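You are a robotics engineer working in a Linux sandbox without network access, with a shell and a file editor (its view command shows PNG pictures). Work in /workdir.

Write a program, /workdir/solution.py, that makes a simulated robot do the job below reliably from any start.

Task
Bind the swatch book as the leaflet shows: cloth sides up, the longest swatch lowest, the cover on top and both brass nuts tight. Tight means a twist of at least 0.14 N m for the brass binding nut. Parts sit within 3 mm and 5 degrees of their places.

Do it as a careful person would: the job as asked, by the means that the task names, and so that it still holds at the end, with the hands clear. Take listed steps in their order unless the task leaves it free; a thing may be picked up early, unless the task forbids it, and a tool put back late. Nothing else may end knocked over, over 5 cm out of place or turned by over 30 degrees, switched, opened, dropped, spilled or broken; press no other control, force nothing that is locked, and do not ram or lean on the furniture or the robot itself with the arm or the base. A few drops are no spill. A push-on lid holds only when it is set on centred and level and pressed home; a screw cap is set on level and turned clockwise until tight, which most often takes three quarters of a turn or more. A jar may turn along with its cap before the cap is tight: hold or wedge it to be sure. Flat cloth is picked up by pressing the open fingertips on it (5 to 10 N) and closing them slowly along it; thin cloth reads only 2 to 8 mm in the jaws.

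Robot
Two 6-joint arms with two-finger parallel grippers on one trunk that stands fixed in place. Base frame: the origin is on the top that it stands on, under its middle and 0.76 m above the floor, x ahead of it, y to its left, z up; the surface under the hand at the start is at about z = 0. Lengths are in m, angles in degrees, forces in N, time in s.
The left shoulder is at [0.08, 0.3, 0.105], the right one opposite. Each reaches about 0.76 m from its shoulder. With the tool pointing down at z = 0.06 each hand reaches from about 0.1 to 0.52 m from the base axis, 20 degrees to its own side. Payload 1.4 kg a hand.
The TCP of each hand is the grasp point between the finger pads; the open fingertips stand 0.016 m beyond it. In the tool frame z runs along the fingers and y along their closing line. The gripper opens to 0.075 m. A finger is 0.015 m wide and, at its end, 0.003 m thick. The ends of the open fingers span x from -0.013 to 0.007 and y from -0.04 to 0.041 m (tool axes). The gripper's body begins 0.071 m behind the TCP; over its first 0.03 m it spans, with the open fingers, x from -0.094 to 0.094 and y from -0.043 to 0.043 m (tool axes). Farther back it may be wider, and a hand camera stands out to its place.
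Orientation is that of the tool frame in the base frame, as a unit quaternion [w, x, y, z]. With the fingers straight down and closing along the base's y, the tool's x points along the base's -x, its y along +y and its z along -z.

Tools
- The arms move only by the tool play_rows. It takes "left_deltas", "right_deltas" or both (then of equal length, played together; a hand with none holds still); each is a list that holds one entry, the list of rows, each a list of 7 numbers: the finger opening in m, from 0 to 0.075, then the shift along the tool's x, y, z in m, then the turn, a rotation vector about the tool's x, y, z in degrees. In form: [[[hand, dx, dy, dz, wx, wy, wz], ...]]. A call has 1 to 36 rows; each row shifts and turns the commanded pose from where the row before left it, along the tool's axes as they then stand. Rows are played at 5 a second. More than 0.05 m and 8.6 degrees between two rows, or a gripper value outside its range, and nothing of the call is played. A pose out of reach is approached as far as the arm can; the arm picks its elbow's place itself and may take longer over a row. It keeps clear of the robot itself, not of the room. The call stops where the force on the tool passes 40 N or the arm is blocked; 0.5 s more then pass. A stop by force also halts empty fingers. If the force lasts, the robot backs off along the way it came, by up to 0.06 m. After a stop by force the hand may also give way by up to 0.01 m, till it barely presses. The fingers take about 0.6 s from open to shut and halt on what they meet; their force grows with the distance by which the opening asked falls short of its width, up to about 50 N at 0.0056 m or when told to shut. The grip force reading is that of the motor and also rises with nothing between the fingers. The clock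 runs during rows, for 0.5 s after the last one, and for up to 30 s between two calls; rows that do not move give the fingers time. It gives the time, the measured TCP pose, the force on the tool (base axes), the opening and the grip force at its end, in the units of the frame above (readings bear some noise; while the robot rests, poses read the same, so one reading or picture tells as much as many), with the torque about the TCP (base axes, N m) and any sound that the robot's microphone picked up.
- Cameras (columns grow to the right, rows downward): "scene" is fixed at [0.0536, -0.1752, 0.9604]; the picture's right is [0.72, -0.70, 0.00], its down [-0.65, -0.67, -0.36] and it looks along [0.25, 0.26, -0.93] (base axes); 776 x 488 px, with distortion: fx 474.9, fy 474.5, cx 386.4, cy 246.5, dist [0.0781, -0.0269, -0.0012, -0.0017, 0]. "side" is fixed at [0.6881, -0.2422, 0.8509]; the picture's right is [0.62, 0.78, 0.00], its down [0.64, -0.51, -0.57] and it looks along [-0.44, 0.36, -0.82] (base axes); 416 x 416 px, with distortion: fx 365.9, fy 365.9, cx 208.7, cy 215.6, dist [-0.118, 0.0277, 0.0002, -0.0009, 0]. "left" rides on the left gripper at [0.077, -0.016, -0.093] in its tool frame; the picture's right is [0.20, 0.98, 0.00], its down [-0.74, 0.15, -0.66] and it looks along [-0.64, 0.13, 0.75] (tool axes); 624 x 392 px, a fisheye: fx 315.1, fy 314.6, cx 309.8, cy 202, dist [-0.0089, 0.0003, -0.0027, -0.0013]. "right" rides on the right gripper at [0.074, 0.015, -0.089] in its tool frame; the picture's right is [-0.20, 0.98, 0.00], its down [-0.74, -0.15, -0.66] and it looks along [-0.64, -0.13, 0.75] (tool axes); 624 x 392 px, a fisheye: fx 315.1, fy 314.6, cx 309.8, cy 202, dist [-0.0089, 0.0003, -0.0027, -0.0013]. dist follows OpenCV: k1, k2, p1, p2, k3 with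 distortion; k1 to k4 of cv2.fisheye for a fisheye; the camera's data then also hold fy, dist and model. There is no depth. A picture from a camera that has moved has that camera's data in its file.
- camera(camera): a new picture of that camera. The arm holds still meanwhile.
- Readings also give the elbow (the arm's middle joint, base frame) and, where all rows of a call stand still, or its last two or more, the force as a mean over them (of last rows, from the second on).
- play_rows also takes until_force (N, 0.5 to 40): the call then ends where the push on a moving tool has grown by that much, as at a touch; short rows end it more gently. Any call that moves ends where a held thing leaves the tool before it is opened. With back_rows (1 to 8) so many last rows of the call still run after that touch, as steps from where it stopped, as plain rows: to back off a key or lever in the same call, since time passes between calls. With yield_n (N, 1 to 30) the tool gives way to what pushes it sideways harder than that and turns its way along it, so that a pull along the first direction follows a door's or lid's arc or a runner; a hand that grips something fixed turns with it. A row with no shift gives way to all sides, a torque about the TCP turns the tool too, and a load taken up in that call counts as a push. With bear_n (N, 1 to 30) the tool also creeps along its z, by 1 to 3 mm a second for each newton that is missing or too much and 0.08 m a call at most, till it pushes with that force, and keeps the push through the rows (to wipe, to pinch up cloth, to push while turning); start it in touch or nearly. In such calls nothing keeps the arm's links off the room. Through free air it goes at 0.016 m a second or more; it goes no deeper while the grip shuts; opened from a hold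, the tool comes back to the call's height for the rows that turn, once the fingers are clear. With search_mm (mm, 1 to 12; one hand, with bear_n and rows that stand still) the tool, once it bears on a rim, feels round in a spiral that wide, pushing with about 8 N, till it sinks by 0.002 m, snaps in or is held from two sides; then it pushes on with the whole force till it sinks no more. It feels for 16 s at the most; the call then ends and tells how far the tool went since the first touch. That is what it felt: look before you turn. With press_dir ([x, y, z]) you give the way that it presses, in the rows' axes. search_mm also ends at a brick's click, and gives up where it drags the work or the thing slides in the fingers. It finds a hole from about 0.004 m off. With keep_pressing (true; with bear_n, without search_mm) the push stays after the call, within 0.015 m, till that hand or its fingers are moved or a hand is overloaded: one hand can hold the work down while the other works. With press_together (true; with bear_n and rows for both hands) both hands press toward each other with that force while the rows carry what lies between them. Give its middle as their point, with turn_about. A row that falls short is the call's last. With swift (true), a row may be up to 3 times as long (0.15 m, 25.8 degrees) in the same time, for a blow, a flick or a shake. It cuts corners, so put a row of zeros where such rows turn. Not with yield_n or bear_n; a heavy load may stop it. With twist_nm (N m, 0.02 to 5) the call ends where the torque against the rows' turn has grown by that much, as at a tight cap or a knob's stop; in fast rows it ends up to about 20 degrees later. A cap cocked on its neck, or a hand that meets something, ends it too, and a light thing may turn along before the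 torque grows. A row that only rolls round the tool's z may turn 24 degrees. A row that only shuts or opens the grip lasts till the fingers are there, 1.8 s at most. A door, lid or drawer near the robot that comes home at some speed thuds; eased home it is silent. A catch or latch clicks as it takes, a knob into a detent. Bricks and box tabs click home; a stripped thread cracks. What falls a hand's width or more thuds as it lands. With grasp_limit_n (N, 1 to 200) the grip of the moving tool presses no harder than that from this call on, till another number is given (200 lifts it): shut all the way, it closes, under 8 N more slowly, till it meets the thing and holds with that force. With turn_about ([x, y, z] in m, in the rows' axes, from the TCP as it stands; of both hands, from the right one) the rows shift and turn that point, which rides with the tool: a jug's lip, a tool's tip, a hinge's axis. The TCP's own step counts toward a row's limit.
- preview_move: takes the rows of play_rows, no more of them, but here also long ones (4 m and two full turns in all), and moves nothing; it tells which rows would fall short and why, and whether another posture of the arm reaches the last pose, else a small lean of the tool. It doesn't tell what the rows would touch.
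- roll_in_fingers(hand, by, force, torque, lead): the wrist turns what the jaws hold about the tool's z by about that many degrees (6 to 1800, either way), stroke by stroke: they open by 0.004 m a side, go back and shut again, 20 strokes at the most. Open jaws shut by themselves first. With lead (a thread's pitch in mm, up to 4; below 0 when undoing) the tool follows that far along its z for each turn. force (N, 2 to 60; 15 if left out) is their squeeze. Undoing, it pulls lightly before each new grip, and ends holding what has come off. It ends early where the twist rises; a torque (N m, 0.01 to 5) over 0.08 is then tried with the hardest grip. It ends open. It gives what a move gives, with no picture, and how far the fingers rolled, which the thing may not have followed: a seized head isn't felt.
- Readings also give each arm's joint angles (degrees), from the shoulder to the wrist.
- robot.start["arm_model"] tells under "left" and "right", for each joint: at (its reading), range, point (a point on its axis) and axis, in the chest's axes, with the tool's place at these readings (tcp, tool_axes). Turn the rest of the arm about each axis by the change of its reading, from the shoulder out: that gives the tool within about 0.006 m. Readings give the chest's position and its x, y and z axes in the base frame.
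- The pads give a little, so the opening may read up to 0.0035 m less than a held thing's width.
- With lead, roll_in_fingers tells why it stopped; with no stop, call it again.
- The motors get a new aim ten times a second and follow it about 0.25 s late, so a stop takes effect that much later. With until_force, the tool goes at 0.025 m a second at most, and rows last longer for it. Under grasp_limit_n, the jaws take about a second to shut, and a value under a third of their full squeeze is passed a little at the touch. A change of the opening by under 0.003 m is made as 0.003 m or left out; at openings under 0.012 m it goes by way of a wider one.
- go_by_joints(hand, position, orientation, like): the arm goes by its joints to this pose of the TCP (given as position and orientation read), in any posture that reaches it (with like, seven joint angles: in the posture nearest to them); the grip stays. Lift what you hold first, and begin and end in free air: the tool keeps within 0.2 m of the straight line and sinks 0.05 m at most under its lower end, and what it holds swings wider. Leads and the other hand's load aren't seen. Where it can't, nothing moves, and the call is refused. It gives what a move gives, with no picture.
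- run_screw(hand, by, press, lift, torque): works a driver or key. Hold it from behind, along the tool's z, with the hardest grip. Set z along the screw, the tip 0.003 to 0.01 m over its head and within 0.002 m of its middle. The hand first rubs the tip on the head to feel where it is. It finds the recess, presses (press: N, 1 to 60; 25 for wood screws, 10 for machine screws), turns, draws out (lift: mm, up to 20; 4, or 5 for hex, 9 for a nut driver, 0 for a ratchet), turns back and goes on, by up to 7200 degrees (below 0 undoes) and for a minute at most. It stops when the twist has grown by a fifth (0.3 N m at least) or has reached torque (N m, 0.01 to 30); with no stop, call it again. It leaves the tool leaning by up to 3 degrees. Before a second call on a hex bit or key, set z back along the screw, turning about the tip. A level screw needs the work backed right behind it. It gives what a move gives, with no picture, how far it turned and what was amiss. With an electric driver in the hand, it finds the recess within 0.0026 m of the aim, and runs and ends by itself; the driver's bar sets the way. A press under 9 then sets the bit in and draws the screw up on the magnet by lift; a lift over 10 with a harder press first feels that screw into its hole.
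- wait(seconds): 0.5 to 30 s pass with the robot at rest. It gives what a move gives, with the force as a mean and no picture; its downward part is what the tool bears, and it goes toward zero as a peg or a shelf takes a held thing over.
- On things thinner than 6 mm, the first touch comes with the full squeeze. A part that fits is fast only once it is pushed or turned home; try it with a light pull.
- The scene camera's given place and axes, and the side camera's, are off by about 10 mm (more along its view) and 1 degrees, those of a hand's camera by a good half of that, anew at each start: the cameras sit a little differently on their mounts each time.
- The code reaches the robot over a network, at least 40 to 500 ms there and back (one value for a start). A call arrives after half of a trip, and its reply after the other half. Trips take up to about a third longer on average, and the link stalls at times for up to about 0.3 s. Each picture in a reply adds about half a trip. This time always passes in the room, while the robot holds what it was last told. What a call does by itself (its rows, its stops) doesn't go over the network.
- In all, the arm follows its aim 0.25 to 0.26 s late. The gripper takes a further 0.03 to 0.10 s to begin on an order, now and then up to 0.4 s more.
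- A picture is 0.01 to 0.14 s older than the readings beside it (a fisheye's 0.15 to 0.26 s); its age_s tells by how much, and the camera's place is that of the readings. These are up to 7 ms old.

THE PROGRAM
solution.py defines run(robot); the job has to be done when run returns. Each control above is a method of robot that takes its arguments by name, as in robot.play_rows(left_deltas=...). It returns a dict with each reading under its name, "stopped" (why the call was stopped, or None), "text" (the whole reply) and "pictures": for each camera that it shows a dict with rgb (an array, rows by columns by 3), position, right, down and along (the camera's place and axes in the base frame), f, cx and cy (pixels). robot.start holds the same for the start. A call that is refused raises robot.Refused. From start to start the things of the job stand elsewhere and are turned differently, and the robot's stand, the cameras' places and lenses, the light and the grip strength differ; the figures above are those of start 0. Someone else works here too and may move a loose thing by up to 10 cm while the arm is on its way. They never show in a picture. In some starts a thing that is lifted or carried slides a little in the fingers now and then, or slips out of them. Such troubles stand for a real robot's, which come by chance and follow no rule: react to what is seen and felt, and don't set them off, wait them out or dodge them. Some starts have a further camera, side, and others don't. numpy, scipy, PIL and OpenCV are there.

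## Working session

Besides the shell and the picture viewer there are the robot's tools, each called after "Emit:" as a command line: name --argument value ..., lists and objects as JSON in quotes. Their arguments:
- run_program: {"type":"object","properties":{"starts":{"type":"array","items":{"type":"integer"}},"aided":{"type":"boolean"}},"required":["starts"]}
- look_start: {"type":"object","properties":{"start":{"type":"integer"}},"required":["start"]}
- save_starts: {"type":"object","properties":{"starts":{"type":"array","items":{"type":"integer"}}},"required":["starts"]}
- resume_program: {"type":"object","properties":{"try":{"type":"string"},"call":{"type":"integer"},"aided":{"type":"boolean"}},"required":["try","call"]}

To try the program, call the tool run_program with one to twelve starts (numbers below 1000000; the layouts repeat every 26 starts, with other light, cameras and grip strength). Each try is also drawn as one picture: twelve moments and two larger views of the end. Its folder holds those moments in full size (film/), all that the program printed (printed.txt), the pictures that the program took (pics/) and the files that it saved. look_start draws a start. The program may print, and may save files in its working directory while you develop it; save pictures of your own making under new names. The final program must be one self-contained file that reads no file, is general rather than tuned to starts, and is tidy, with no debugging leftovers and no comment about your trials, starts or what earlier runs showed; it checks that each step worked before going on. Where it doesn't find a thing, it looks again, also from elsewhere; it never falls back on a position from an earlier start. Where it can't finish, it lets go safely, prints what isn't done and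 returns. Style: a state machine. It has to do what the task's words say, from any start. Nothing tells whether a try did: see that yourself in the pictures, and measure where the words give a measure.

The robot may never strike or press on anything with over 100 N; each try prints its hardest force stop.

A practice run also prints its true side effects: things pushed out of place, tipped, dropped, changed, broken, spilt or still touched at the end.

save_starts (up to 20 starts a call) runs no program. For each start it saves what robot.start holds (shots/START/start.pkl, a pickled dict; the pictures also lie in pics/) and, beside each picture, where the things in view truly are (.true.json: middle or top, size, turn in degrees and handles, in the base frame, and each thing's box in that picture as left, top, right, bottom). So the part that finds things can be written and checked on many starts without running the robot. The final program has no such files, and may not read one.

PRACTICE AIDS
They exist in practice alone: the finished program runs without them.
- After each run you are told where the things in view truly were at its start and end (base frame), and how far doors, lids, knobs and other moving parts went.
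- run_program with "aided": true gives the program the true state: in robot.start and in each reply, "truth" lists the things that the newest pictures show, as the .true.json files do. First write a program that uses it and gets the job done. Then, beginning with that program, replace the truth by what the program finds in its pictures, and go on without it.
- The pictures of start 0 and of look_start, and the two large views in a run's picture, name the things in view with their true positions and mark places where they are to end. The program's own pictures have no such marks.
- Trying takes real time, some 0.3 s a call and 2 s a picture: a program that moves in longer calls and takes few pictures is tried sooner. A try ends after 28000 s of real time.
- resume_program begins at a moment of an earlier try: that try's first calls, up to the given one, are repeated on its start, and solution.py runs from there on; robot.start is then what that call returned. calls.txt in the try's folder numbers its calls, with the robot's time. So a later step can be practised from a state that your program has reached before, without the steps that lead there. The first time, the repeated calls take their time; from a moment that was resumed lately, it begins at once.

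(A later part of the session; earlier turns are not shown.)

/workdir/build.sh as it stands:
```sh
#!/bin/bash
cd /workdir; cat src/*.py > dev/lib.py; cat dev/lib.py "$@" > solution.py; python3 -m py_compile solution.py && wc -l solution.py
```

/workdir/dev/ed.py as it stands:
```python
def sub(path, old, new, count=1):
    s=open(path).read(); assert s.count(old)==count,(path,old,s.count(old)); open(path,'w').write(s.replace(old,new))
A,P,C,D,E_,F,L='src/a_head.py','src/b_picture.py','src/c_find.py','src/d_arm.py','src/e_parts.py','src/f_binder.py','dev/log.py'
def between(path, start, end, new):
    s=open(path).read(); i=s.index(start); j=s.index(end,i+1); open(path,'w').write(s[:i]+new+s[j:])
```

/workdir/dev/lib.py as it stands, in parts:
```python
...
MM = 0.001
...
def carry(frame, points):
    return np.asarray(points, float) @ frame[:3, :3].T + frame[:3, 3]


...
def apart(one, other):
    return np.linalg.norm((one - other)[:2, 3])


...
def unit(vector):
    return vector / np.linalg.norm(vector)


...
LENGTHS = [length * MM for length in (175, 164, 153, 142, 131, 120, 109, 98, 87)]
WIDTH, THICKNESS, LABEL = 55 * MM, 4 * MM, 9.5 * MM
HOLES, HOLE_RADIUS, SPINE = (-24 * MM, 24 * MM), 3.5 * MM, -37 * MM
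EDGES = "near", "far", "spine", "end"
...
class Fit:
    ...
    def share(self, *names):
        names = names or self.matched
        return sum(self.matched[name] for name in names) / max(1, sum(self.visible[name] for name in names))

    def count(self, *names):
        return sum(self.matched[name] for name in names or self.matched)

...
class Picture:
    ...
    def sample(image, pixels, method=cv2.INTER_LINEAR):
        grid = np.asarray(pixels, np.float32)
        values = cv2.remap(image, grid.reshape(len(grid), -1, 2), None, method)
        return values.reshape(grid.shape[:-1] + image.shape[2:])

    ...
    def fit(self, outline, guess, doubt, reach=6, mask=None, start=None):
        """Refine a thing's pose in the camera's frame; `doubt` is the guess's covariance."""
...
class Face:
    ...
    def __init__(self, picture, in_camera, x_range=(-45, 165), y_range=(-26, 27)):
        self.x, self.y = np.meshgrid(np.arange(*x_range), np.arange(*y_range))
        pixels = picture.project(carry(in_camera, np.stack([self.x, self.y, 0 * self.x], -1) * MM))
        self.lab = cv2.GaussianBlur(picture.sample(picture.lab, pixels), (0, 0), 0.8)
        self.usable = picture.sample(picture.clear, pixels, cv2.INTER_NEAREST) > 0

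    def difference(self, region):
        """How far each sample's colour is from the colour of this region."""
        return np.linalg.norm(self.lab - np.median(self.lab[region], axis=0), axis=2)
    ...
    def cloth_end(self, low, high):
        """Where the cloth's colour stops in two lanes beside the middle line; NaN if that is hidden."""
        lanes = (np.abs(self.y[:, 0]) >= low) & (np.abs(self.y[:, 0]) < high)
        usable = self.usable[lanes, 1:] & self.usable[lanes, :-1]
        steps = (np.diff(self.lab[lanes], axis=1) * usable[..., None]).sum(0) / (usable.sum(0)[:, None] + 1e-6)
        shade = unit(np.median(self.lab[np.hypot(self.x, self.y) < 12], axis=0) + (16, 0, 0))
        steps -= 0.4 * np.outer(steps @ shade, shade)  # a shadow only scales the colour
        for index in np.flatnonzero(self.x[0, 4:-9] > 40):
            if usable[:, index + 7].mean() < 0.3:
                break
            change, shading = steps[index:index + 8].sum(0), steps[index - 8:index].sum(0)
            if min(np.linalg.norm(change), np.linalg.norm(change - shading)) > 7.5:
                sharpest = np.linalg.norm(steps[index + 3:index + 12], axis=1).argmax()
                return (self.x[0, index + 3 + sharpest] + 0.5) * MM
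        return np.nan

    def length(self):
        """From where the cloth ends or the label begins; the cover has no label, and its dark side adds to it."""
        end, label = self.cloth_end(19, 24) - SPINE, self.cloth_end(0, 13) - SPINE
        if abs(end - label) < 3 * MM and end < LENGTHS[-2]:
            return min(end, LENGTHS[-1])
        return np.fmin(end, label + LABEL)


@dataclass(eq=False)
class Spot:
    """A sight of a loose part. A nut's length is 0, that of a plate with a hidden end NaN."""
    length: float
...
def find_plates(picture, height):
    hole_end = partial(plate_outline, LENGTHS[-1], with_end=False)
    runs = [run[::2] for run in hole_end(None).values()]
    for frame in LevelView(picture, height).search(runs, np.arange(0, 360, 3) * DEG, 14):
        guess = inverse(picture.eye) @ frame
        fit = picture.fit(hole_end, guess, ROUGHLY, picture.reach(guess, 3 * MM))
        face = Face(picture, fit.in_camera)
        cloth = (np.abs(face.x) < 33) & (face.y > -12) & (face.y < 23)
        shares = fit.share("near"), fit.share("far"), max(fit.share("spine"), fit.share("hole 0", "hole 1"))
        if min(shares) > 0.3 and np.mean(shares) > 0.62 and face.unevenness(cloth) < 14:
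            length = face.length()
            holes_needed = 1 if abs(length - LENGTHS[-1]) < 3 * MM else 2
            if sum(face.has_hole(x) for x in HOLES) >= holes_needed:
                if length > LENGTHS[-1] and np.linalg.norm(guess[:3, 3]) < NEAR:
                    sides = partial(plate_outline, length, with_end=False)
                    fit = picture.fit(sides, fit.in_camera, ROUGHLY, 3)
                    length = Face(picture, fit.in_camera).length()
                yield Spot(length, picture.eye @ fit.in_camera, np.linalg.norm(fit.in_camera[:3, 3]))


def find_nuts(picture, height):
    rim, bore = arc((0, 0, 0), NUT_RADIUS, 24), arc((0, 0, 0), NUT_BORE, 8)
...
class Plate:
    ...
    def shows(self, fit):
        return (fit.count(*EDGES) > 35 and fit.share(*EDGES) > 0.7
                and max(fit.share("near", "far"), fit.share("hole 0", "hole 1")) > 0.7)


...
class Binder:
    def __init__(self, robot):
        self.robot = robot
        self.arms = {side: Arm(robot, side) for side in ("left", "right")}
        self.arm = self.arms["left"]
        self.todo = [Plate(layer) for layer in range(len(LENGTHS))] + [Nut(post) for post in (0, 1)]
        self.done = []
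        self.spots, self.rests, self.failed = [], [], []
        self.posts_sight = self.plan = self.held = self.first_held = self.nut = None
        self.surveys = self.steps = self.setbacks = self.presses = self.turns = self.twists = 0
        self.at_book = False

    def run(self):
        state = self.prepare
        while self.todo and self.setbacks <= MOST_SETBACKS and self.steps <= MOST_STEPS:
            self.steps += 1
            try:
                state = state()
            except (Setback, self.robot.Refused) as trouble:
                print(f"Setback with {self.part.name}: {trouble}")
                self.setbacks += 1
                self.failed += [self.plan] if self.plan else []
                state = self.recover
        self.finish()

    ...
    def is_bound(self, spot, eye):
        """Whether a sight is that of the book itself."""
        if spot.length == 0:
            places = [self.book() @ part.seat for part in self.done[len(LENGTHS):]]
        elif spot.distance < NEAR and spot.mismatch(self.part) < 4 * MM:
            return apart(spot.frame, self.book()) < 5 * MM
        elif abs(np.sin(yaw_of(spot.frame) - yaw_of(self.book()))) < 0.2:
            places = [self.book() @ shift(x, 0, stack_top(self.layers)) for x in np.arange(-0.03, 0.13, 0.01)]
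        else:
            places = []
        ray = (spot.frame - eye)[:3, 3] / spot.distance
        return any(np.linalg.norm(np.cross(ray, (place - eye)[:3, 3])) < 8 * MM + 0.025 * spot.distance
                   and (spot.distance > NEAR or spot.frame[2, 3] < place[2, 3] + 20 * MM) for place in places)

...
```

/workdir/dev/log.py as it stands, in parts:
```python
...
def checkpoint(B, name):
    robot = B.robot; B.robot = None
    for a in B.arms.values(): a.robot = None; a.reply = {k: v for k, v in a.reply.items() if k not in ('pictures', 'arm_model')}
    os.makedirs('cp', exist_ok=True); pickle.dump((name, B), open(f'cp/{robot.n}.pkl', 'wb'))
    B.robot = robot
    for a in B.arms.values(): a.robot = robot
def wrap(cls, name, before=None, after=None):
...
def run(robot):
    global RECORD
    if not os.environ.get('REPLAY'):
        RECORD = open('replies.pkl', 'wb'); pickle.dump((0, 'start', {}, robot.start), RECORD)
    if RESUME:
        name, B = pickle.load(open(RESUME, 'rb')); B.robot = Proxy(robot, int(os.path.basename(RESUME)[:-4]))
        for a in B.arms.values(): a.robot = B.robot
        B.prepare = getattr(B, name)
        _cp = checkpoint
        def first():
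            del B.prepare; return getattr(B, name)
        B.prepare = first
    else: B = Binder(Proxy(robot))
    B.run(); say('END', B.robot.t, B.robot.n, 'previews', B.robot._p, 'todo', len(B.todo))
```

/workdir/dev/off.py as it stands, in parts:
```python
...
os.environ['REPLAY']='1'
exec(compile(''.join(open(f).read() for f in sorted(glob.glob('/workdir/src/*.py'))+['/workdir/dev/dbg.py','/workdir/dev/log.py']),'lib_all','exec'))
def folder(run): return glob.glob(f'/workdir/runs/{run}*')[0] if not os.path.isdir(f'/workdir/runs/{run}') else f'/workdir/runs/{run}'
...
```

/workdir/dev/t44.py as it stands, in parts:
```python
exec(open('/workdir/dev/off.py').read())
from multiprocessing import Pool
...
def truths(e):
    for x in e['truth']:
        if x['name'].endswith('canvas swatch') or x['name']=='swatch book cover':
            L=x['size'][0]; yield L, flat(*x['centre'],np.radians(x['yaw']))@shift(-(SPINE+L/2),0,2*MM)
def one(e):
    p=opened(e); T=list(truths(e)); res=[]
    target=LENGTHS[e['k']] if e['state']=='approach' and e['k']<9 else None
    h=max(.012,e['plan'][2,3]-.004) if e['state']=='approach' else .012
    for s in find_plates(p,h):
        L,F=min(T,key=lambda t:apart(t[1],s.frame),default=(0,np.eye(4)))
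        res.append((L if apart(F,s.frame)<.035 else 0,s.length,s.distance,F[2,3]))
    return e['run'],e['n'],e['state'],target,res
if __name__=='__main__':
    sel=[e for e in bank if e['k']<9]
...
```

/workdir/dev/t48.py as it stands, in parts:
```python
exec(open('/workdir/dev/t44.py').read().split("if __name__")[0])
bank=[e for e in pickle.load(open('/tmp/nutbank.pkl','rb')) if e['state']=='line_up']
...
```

```bash
cd /workdir && cat > /tmp/e1.py <<'E'
exec(open('/workdir/dev/ed.py').read())
sub(C,'''        self.usable = picture.sample(picture.clear, pixels, cv2.INTER_NEAREST) > 0

    def difference''','''        self.usable = picture.sample(picture.clear, pixels, cv2.INTER_NEAREST) > 0
        self.colour = np.median(self.lab[np.hypot(self.x, self.y) < 12], axis=0)

    def difference''')
sub(C,'''        shade = unit(np.median(self.lab[np.hypot(self.x, self.y) < 12], axis=0) + (16, 0, 0))
''','''        shade = unit(self.colour + (16, 0, 0))
''')
between(C,'    def length(self):','\n\n@dataclass(eq=False)','''    def length(self):
        """From where the cloth ends or the label begins; the black cover has no label, and its side adds to it."""
        end, label = self.cloth_end(19, 24) - SPINE, self.cloth_end(0, 13) - SPINE
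        length = np.fmin(end, label + LABEL)
        if self.colour[0] < 55 and np.hypot(*self.colour[1:]) < 12:
            return min(end, LENGTHS[-1]) if abs(end - label) < 3 * MM and end < LENGTHS[-2] else length
        return length if length > LENGTHS[-1] + 5 * MM else np.nan
''')
sub(C,'''                yield Spot(length, picture.eye @ fit.in_camera, np.linalg.norm(fit.in_camera[:3, 3]))


def find_nuts''','''                middle = carry(fit.in_camera, (SPINE + np.fmin(length, LENGTHS[0]) / 2, 0, 0))
                yield Spot(length, picture.eye @ fit.in_camera, np.linalg.norm(middle))


def find_nuts''')
sub(F,"ray = (spot.frame - eye)[:3, 3] / spot.distance","ray = unit((spot.frame - eye)[:3, 3])")
sub(E_,'''        return (fit.count(*EDGES) > 35 and fit.share(*EDGES) > 0.7
                and max(fit.share("near", "far"), fit.share("hole 0", "hole 1")) > 0.7)
''','''        is_distinct = max(fit.share("near", "far"), fit.share("hole 0", "hole 1")) > 0.7
        return fit.count(*EDGES) > 35 and fit.share(*EDGES) > (0.7 if is_distinct else 0.77)
''')
E
cat dev/ed.py; python3 /tmp/e1.py; diff -r /tmp/src_028 src; timeout 500 python3 dev/t44.py | tail -22
```

```text
def sub(path, old, new, count=1):
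    s=open(path).read(); assert s.count(old)==count,(path,old,s.count(old)); open(path,'w').write(s.replace(old,new))
A,P,C,D,E_,F,L='src/a_head.py','src/b_picture.py','src/c_find.py','src/d_arm.py','src/e_parts.py','src/f_binder.py','dev/log.py'
def between(path, start, end, new):
    s=open(path).read(); i=s.index(start); j=s.index(end,i+1); open(path,'w').write(s[:i]+new+s[j:])
diff -r /tmp/src_028/c_find.py src/c_find.py
61a62
>         self.colour = np.median(self.lab[np.hypot(self.x, self.y) < 12], axis=0)
86c87
<         shade = unit(np.median(self.lab[np.hypot(self.x, self.y) < 12], axis=0) + (16, 0, 0))
---
>         shade = unit(self.colour + (16, 0, 0))
98c99
<         """From where the cloth ends or the label begins; the cover has no label, and its dark side adds to it."""
---
>         """From where the cloth ends or the label begins; the black cover has no label, and its side adds to it."""
100,102c101,104
<         if abs(end - label) < 3 * MM and end < LENGTHS[-2]:
<             return min(end, LENGTHS[-1])
<         return np.fmin(end, label + LABEL)
---
>         length = np.fmin(end, label + LABEL)
>         if self.colour[0] < 55 and np.hypot(*self.colour[1:]) < 12:
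>             return min(end, LENGTHS[-1]) if abs(end - label) < 3 * MM and end < LENGTHS[-2] else length
>         return length if length > LENGTHS[-1] + 5 * MM else np.nan
161c163,164
<                 yield Spot(length, picture.eye @ fit.in_camera, np.linalg.norm(fit.in_camera[:3, 3]))
---
>                 middle = carry(fit.in_camera, (SPINE + np.fmin(length, LENGTHS[0]) / 2, 0, 0))
>                 yield Spot(length, picture.eye @ fit.in_camera, np.linalg.norm(middle))
diff -r /tmp/src_028/e_parts.py src/e_parts.py
58,59c58,59
<         return (fit.count(*EDGES) > 35 and fit.share(*EDGES) > 0.7
<                 and max(fit.share("near", "far"), fit.share("hole 0", "hole 1")) > 0.7)
---
>         is_distinct = max(fit.share("near", "far"), fit.share("hole 0", "hole 1")) > 0.7
>         return fit.count(*EDGES) > 35 and fit.share(*EDGES) > (0.7 if is_distinct else 0.77)
diff -r /tmp/src_028/f_binder.py src/f_binder.py
87c87
<         ray = (spot.frame - eye)[:3, 3] / spot.distance
---
>         ray = unit((spot.frame - eye)[:3, 3])
near 836 median -0.5 abs pct [ 0.5  2.   2.5  4.3 33. ] >5.5: 3
far 1234 median -1.0 abs pct [ 1.   4.   5.5 12.3 82. ] >5.5: 64
019_start57 41 175 []
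019_start72 103 153 []
019_start76 28 175 [-5.]
020_start101 153 120 [-3.5]
020_start82 152 164 [-12.5]
020_start84 70 164 [-4.]
020_start84 78 164 [-4.]
020_start97 160 120 [-3.5]
023_start104 316 87 []
023_start116 69 164 [-3.5]
023_start117 254 109 []
023_start122 28 175 [-4.5]
027_start136 237 87 []
027_start142 62 164 [4.]
027_start150 119 164 [nan]
027_start150 314 98 []
027_start151 70 164 []
027_start151 94 164 []
027_start154 253 98 []
target 486 [ 1.   2.   2.   4.  12.5]
```

```bash
cd /workdir && cat > /tmp/t63.py <<'E'
import sys
src=open('/workdir/dev/off.py').read()
if sys.argv[1]=='old': src=src.replace('/workdir/src/','/tmp/src_028/')
exec(src)
exec('\n'.join(open('/workdir/dev/t44.py').read().split("if __name__")[0].split('\n')[1:]))
want={('019_start57',41),('019_start72',103),('020_start82',152),('023_start104',316),('023_start117',254),('027_start136',237),('027_start150',119),('027_start150',314),('027_start151',70),('027_start151',94),('027_start154',253)}
for e in bank:
    if (e['run'],e['n']) in want:
        r=one(e); T=[(round(L*1e3),round(apart(F,e['plan'])*1e3)) for L,F in truths(e) if abs(L-r[3])<.002]
        print(r[0],r[1],round(r[3]*1e3),[(round(L*1e3),np.round(l*1e3)) for L,l,d,z in r[4]],'true at',T)
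E
python3 /tmp/t63.py old; echo; python3 /tmp/t63.py new
```

```text
019_start57 41 175 [(0, np.float64(170.0)), (87, np.float64(86.0))] true at [(175, 256)]
019_start72 103 153 [(142, np.float64(142.0)), (120, np.float64(117.0))] true at [(153, 558)]
020_start82 152 164 [(153, np.float64(153.0)), (98, np.float64(98.0)), (131, np.float64(130.0)), (164, np.float64(152.0))] true at [(164, 352)]
023_start104 316 87 [] true at [(87, 188)]
023_start117 254 109 [] true at [(109, 81)]
027_start136 237 87 [] true at [(87, 133)]
027_start150 119 164 [(164, np.float64(nan)), (131, np.float64(130.0)), (98, np.float64(nan)), (175, np.float64(nan))] true at [(164, 56)]
027_start150 314 98 [(87, np.float64(85.0))] true at [(98, 297)]
027_start151 70 164 [(131, np.float64(128.0)), (153, np.float64(150.0)), (98, np.float64(98.0))] true at [(164, 252)]
027_start151 94 164 [(131, np.float64(128.0)), (153, np.float64(151.0)), (98, np.float64(98.0))] true at [(164, 253)]
027_start154 253 98 [(87, np.float64(86.0))] true at [(98, 196)]

019_start57 41 175 [(0, np.float64(170.0)), (87, np.float64(86.0))] true at [(175, 256)]
019_start72 103 153 [(142, np.float64(142.0)), (120, np.float64(117.0))] true at [(153, 558)]
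020_start82 152 164 [(153, np.float64(153.0)), (98, np.float64(98.0)), (131, np.float64(130.0)), (164, np.float64(152.0))] true at [(164, 352)]
023_start104 316 87 [] true at [(87, 188)]
023_start117 254 109 [] true at [(109, 81)]
027_start136 237 87 [] true at [(87, 133)]
027_start150 119 164 [(164, np.float64(nan)), (131, np.float64(130.0)), (98, np.float64(nan)), (175, np.float64(nan))] true at [(164, 56)]
027_start150 314 98 [(87, np.float64(85.0))] true at [(98, 297)]
027_start151 70 164 [(131, np.float64(128.0)), (153, np.float64(150.0)), (98, np.float64(98.0))] true at [(164, 252)]
027_start151 94 164 [(131, np.float64(128.0)), (153, np.float64(151.0)), (98, np.float64(98.0))] true at [(164, 253)]
027_start154 253 98 [(87, np.float64(86.0))] true at [(98, 196)]
```

```bash
cd /workdir && for f in runs/0[12]*/log.txt; do awk -v f=$(basename $(dirname $f)) '/^ *[0-9.]+ #/{st=$1" "$3" "$4} /! .*left the tool/{print f, st, "left"} /SETBACK it is not in the fingers/{print f, st, "notin"}' $f; done; ls -d runs/0[12]* | sed 's/_start.*//' | uniq -c | tr '\n' ' '
```

```text
012_start0 64.1 thread [0] notin
012_start2 298.1 thread [8] notin
012_start2 360.3 thread [9] notin
012_start2 411.2 set_down [9] notin
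012_start2 423.6 set_down [9] notin
012_start25 772.6 screw_down [9] left
012_start25 796.9 line_up [9] notin
012_start25 1093.8 screw_down [9] left
015_start1 360.4 line_up [8] notin
016_start32 385.7 line_up [5] left
016_start39 705.3 line_up [10] notin
016_start41 116.9 line_up [0] notin
016_start42 243.3 grasp [5] left
016_start42 307.2 line_up [5] notin
019_start57 228.9 grasp [1] left
019_start57 311.6 grasp [1] left
019_start72 210.2 grasp [2] left
020_start100 501.8 grasp [8] left
020_start80 307.6 line_up [5] notin
020_start82 151.2 grasp [1] left
023_start129 707.0 grasp [10] left
028_start167 180.6 line_up [0] left
028_start167 684.0 thread [8] notin
028_start173 461.6 line_up [8] notin
028_start177 566.7 thread [8] notin
      4 runs/010       1 runs/011       6 runs/012       1 runs/013       1 runs/014      12 runs/015      12 runs/016       1 runs/017       1 runs/018      12 runs/019      12 runs/020       1 runs/021       2 runs/022      12 runs/023       1 runs/024       1 runs/025       1 runs/026      12 runs/027      12 runs/028 
```

```bash
cd /workdir && grep -A22 ' 707.0 #' runs/023_start129/log.txt | cut -c1-200; echo; grep -A14 ' 705.3 #' runs/016_start39/log.txt | cut -c1-200; echo; for r in 019_start57 019_start72 020_start100 020_start82 016_start32; do echo == $r; grep -A9 '! .*left the tool' runs/$r/log.txt | grep -E 'seen|measure|!' | cut -c1-200; done
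```

```text
 707.0 #353 grasp [10] left
    measure (359.0 88.0 7.0 yaw -90.0 tilt 0.0 0.0) rim:48/48 bore:20/20 wall:17/22 TRUE(280 87 54 yaw 81 tilt 0) TRUE(360 87 7 yaw 88 tilt 0)
    ! 358 play_rows {} stopped in row 7 (left hand): the held thing left the tool; the commanded pose is now the measured one
  SETBACK the left arm was stopped: stopped in row 7 (left hand): the held thing left the tool; the commanded pose is now the measured one
 716.0 #358 recover [10] left
    seen 0@(361,96,14,-0)
 718.7 #361 choose [10] left
    plan left (360.5 95.6 14.1 yaw -45.0 tilt 0.0 0.0) S 0  over 0
 718.7 #362 approach [10] left
    seen 0@(361,95,13,-0)
    measure (360.7 95.4 7.0 yaw -0.0 tilt 0.0 0.0) rim:48/48 bore:20/20 wall:18/22 TRUE(280 87 54 yaw 81 tilt 0) TRUE(361 94 7 yaw 108 tilt 0)
    plan left (360.7 95.4 14.0 yaw -45.0 tilt 0.0 0.0) S 0  over 0
 722.6 #365 grasp [10] left
    measure (359.8 95.3 7.0 yaw -45.0 tilt 0.0 0.0) rim:45/48 bore:16/20 wall:17/22 TRUE(280 87 54 yaw 81 tilt 0) TRUE(361 94 7 yaw 108 tilt 0)
 731.5 #370 line_up [10] left
    held  [1.2 0.1 0.5 | -0.3 -1.5 0.0] at [-56.6 77.9 29.5 | -0.1 -0.9 45.4] rim:43/48 bore:16/20 wall:16/22 op 19.8 TRUE(280 87 54 yaw 81 tilt 0) TRUE(360 95 83 yaw 108 tilt 1)
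    held  [1.2 -0.1 0.6 | 0.3 -1.4 0.0] at [-13.1 8.2 23.2 | 0.6 0.8 144.5] rim:44/48 bore:18/20 wall:15/22 op 19.8 TRUE(280 87 54 yaw 81 tilt 0) TRUE(290 52 77 yaw -153 tilt 1)
    book (280.1 64.1 0.0 yaw -89.6 tilt 0.0 0.0) back [1.4 0.3 0.0 | 0.0 0.0 -0.6] | post 1:32/32 BACK(281 10 yaw -90)
 738.5 #374 thread [10] left
    held  [1.2 -0.1 0.7 | 0.4 -1.5 0.0] at [0.2 -0.7 15.0 | 0.2 0.1 144.6] rim:41/48 bore:19/20 wall:18/22 op 19.8 TRUE(280 87 54 yaw 81 tilt 0) TRUE(280 39 68 yaw -153 tilt 1)
    book (280.1 64.1 0.0 yaw -89.5 tilt 0.0 0.0) back [1.3 0.4 0.0 | 0.0 0.0 -0.6] | post 1:0/0 BACK(281 10 yaw -90)
    settled [0.0 -0.1 -0.5 | -0.1 0.1 0.1] trim [-0.09 -0.19  0.38 -0.36  0.03 -0.43]
    held  [1.1 -0.1 0.6 | 0.4 -3.0 0.0] at [0.8 -1.2 6.2 | 1.6 -0.8 144.1] rim:44/48 bore:15/20 wall:13/22 op 19.8 TRUE(280 86 54 yaw 81 tilt 1) TRUE(280 38 60 yaw -152 tilt 1)

 705.3 #330 line_up [10] left
    held NOT SEEN [-0.3 -2.2 -1.1 | -0.0 0.1 -0.3] at [193.7 -7.9 31.8 | -0.1 0.1 -0.6] rim:20/48 bore:18/20 wall:10/22 op 19.5 TRUE(278 -103 86 yaw -131 tilt 1) TRUE(280 136 54 yaw 58 tilt 0)
  SETBACK it is not in the fingers as it should be
 705.3 #331 recover [10] left
 707.4 #332 set_down [10] left
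    held  [-3.6 -0.3 2.5 | -0.7 3.9 -0.3] at [192.0 -4.3 35.6 | -0.7 3.8 -0.4] rim:29/48 bore:18/20 wall:9/22 op 19.5 TRUE(279 -105 86 yaw -131 tilt 1) TRUE(280 136 54 yaw 58 tilt 0)
    held  [2.8 -2.4 7.8 | -1.1 34.8 -0.0] at [-29.1 90.6 31.7 | -0.4 31.4 0.5] rim:31/48 bore:20/20 wall:4/22 op 19.5 TRUE(375 122 79 yaw -131 tilt 3) TRUE(280 136 54 yaw 58 tilt 0)
    seen 0@(363,116,14,-0)
 722.8 #342 choose [10] left
    plan left (362.6 116.4 13.8 yaw 90.0 tilt 0.0 0.0) S 0  over 0
 722.8 #343 approach [10] left
    seen 0@(364,116,14,0)
    measure (363.8 115.6 7.0 yaw 0.0 tilt 0.0 0.0) rim:48/48 bore:20/20 wall:21/22 TRUE(380 118 7 yaw -131 tilt 0) TRUE(280 136 54 yaw 58 tilt 0)
    plan left (363.8 115.6 14.0 yaw 90.0 tilt 0.0 0.0) S 0  over 0
 731.8 #346 grasp [10] left
    measure (363.9 115.7 7.0 yaw 90.0 tilt 0.0 0.0) rim:47/48 bore:20/20 wall:19/22 TRUE(380 118 7 yaw -131 tilt 0) TRUE(280 136 54 yaw 58 tilt 0)
 742.3 #351 line_up [10] left
    held  [-0.4 -0.2 -0.1 | 0.1 -1.5 -0.2] at [-30.5 96.6 32.2 | 2.2 0.3 179.4] rim:37/48 bore:13/20 wall:17/22 op 19.5 TRUE(379 120 86 yaw -131 tilt 0) TRUE(280 136 54 yaw 58 tilt 0)

== 019_start57
    ! 107 play_rows {} stopped in row 6 (left hand): the held thing left the tool; the commanded pose is now the measured one
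  SETBACK the left arm was stopped: stopped in row 6 (left hand): the held thing left the tool; the commanded pose is now the measured one
    seen nan@(174,350,17,-94)
    seen 163@(176,350,18,-94)
    measure (172.2 304.8 15.1 yaw -93.8 tilt 0.0 0.0) spine:18/18 near:47/47 far:41/47 hole 0:10/20 hole 1:17/20 end:14/14 TRUE(188 302 15 yaw -94 tilt 0)
    ! 165 play_rows {} stopped in row 7 (left hand): the held thing left the tool; the commanded pose is now the measured one
  SETBACK the left arm was stopped: stopped in row 7 (left hand): the held thing left the tool; the commanded pose is now the measured one
    seen 163@(155,-45,10,-135) 141@(171,-160,26,-76)
    seen 161@(156,-45,11,-135)
    measure (124.3 -76.5 8.6 yaw -134.8 tilt 0.4 0.5) spine:16/18 near:47/47 far:47/47 hole 0:9/20 hole 1:10/20 end:14/14 TRUE(134 -80 2 yaw -135 tilt 0)
== 019_start72
    ! 96 play_rows {} stopped in row 7 (left hand): the held thing left the tool; the commanded pose is now the measured one
  SETBACK the left arm was stopped: stopped in row 7 (left hand): the held thing left the tool; the commanded pose is now the measured one
    seen 96@(375,327,17,-95)
    seen 142@(213,-148,19,-92) 117@(457,-174,24,-94)
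  SETBACK it is not where it was seen
== 020_start100
    ! 297 play_rows {'grasp_limit_n': 25} stopped in row 1 (left hand): the held thing left the tool; the commanded pose is now the measured one
== 020_start82
    ! 146 play_rows {} stopped in row 5 (left hand): the held thing left the tool; the commanded pose is now the measured one
  SETBACK the left arm was stopped: stopped in row 5 (left hand): the held thing left the tool; the commanded pose is now the measured one
    seen 
    seen 154@(415,391,16,-83) 97@(334,352,16,-83) 136@(175,147,5,-90)
  SETBACK it is not where it was seen
== 016_start32
    ! 230 play_rows {} stopped in row 15 (left hand): the held thing left the tool; the commanded pose is now the measured one
  SETBACK the left arm was stopped: stopped in row 15 (left hand): the held thing left the tool; the commanded pose is now the measured one
    seen 85@(431,30,21,-85) 121@(321,60,36,-122)
    seen 121@(321,59,36,-122) 85@(430,30,22,-86)
    measure (308.7 39.6 34.3 yaw -122.0 tilt 1.1 -0.4) spine:18/18 near:33/34 far:31/34 hole 0:10/20 hole 1:8/20 end:14/14 TRUE(290 44 33 yaw -121 tilt 0)
```

```bash
cd /workdir && cat > /tmp/t64.py <<'E'
import re,glob
for f in sorted(glob.glob('runs/027_*/log.txt')):
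    t=open(f).read(); out=[]
    parts=t.split('DONE the cover')
    if len(parts)<2: continue
    first,second=parts[1].split('DONE the first nut')
    def yaws(txt,pick):
        r=[]
        for l in txt.split('\n'):
            if l.startswith('    nut '):
                T=[tuple(map(int,m)) for m in re.findall(r'TRUE\((-?\d+) (-?\d+) (-?\d+) yaw (-?\d+)',l)]; T=[x for x in T if x[2]>45]
                r.append(pick(T)[2:] if T else None)
        return r
    a=yaws(first,lambda T:max(T,key=lambda x:x[1])); b=yaws(second,lambda T:min(T,key=lambda x:x[1])); c=yaws(second,lambda T:max(T,key=lambda x:x[1]) if len(T)>1 else (0,0,None,None))
    M=re.findall(r'turned True.* M \[([^\]]*)\]',parts[1])
    print(f[5:17],'1st',a[-3:],'later',[x[1] for x in c if x and x[1] is not None][-1:],'2nd',b[-3:],'Mz',[m.split(',')[-1].strip() for m in M])
E
python3 /tmp/t64.py; grep -B12 'DONE the first nut' runs/027_start135/log.txt | cut -c1-260
```

```text
027_start134 1st [(54, -23), (54, -115), (54, -127)] later [-126] 2nd [(54, -177), (54, 89), (54, 85)] Mz ['-0.08', '-0.14', '-0.08', '-0.19']
027_start135 1st [(54, 26), (54, -72), (54, -76)] later [-76] 2nd [(54, -29), (54, -130), (54, -136)] Mz ['-0.04', '-0.23', '-0.17', '-0.11']
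027_start136 1st [(54, 22), (54, -74), (54, -76)] later [-75] 2nd [(54, -9), (54, -113), (54, -114)] Mz ['-0.02', '-0.18', '-0.02', '-0.3']
027_start138 1st [(54, 95), (54, 1), (54, -6)] later [-6] 2nd [(54, 139), (54, 36), (54, 35)] Mz ['-0.06', '-0.22', '-0.04', '-0.21']
027_start139 1st [(54, -167), (54, 104), (54, 102)] later [102] 2nd [(54, 54), (54, -46), (54, -50)] Mz ['-0.06', '-0.2', '-0.08', '-0.16']
027_start142 1st [(54, 178), (54, 78), (54, 76)] later [76] 2nd [(54, 125), (54, 23), (54, 17)] Mz ['-0.08', '-0.1', '-0.03', '-0.19']
027_start143 1st [(54, 160), (54, 66), (54, 62)] later [62] 2nd [(54, -161), (54, 95), (54, 95)] Mz ['-0.07', '-0.17', '-0.08', '-0.29']
027_start145 1st [(54, -1), (54, -96), (54, -96)] later [-96] 2nd [(54, -28), (54, -128), (54, -132)] Mz ['-0.08', '-0.12', '-0.07', '-0.22']
027_start148 1st [(54, -85), (54, -179), (54, -180)] later [-179] 2nd [(54, -10), (54, -113), (54, -119)] Mz ['-0.03', '-0.08', '-0.12', '-0.14']
027_start150 1st [(54, 18), (54, -76), (54, -77)] later [-76] 2nd [(54, 46), (54, -57), (54, -57)] Mz ['-0.13', '-0.12', '-0.02', '-0.17']
027_start154 1st [(54, 50), (54, -49), (54, -51)] later [-51] 2nd [(54, 36), (54, -63), (54, -64)] Mz ['-0.07', '-0.29', '-0.09', '-0.14']
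 644.3 #343 wind_back [9] left
    nut True (0.1 0.2 0.5 yaw -0.0 tilt 0.0 0.0) in hand [-0.98 -1.01  5.88] rim:42/48 bore:17/20 wall:19/22 TRUE(281 137 54 yaw 26 tilt 0) TRUE(395 151 7 yaw -84 tilt 0)
 648.4 #345 tighten [9] left
    ! 346 play_rows {'grasp_limit_n': 200, 'twist_nm': 0.22} stopped in row 19 (left hand): the torque grew by the amount asked; the commanded pose is now the measured one
    turned True 5.49 (1.0 -1.8 0.3 yaw 56.5 tilt -0.5 0.0) j6 4 F [-0.5  0.5  0.4] M [0.02, 0.04, -0.04] op 19.5 55.9
 656.4 #346 wind_back [9] left
    nut True (0.2 -0.6 -0.3 yaw 0.0 tilt 0.0 0.0) in hand [-0.38  0.36  5.77] rim:46/48 bore:12/20 wall:19/22 TRUE(280 137 54 yaw -72 tilt 0) TRUE(395 151 7 yaw -84 tilt 0)
 660.0 #349 tighten [9] left
    ! 350 play_rows {'grasp_limit_n': 200, 'twist_nm': 0.22} stopped in row 4 (left hand): the torque grew by the amount asked; the commanded pose is now the measured one
    turned True 5.51 (0.4 -0.7 -0.4 yaw 148.3 tilt 0.2 -0.0) j6 88 F [ 2.2 -0.5  0.8] M [-0.02, -0.09, -0.23] op 19.2 56.1
 662.1 #350 check_nut [9] left
    nut True (0.2 -1.0 -2.2 yaw -0.0 tilt 0.0 0.0) in hand [-0.77  0.59  7.48] rim:47/48 bore:17/20 wall:18/22 TRUE(280 137 54 yaw -76 tilt 0) TRUE(395 151 7 yaw -84 tilt 0)
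    DONE the first nut
```

```bash
cd /workdir && cat > /tmp/e2.py <<'E'
exec(open('/workdir/dev/ed.py').read())
sub(F,'''        self.robot = robot
        self.arms =''','''        self.robot = robot
        self.troubles = Setback, robot.Refused, np.linalg.LinAlgError
        self.arms =''')
sub(F,"except (Setback, self.robot.Refused) as trouble:","except self.troubles as trouble:",2)
sub(L,"    robot = B.robot; B.robot = None\n","    robot = B.robot; B.robot = None; troubles = B.troubles; B.troubles = troubles[:1] and ()\n")
sub(L,"    B.robot = robot\n    for a in B.arms.values(): a.robot = robot","    B.robot = robot; B.troubles = troubles\n    for a in B.arms.values(): a.robot = robot")
sub(L,"        for a in B.arms.values(): a.robot = B.robot\n        B.prepare","        B.troubles = Setback, robot.Refused, np.linalg.LinAlgError\n        for a in B.arms.values(): a.robot = B.robot\n        B.prepare")
E
python3 /tmp/e2.py; ./build.sh dev/dbg.py dev/log.py; awk 'length>120' src/*.py | wc -l; cat dev/mock.py | head -30; (timeout 550 python3 dev/mock.py 12 | tail -1)
```

```text
1843 solution.py
0
"""control-flow smoke test: ideal arm, vision that agrees with every guess"""
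import sys, random; sys.path.insert(0,'/workdir/dev')
exec(open('/workdir/dev/off.py').read())
from base import load, truth
s=int(sys.argv[1]); fail=float(sys.argv[2]) if len(sys.argv)>2 else 0; random.seed(int(sys.argv[3]) if len(sys.argv)>3 else 0)
class Mock:
    class Refused(Exception): pass
    def __init__(m): m.start=load(s); m.r={k:v for k,v in m.start.items() if k!='pictures'}; m.r.update(stopped=None,text=''); m.calls=0
    def play_rows(m,**k):
        side='left' if 'left_deltas' in k else 'right'; rows=k[side+'_deltas'][0]; a=m.B.arms[side]; T=a.command; q=a.joints
        assert 1<=len(rows)<=36
        for r in rows:
            lim=3 if k.get('swift') else 1
            assert np.linalg.norm(r[1:4])<=.05*lim and np.linalg.norm(r[4:])<=8.6*lim and 0<=r[0]<=.075,(r,k.keys())
            T=T@twist(np.r_[np.radians(r[4:]),r[1:4]]); q=a.solve(T,q,a.chain)[0]
        x,y,z,w=Rotation.from_matrix(T[:3,:3]).as_quat(); j=np.zeros(7); j[a.JOINTS]=np.degrees(q)
        m.r={**m.r,side+'_position':T[:3,3],side+'_orientation':[w,x,y,z],side+'_joint angles':j,side+'_opening':rows[-1][0] or m.B.part.width,'t':m.r['t']+.2*len(rows)+.8,
             "stopped":"torque" if 'twist_nm' in k and m.B.turns>5.3 else 'force' if random.random()<fail else None}
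        return m.r
    def camera(m,camera): return {**m.r,'pictures':{camera:m.start['pictures'][camera]}}
    def preview_move(m,**k): return {**m.r,"text":"ok"}
def fit(p,outline,guess,doubt,reach=6,mask=None,start=None):
    runs=outline(inverse(guess)[:3,3]); ok=random.random()>fail*8
    f=Fit(guess,np.eye(6),{k:len(v)*ok for k,v in runs.items()},{k:len(v) for k,v in runs.items()},1.); LAST.setdefault('fits',[]).append(f); return f
Picture.fit=fit; Picture.best_shift=lambda p,o,g,*a:g
T=truth(s); SP=[]
for x in T:
    if 'canvas swatch' in x['name'] or 'book cover' in x['name']: SP.append((x['size'][0],flat(*x['centre'][:2],.017,x['yaw']*DEG)@shift(-x['size'][0]/2-SPINE)))
    if 'binding nut' in x['name']: SP.append((0.,flat(*x['centre'][:2],.014,0)))
def finder(nut):
END 784.3999999999999 450 0
```

```bash
cd /workdir && ./build.sh dev/dbg.py dev/log.py && rm -rf /tmp/src_029 && cp -r src /tmp/src_029
```

```text
1843 solution.py
```

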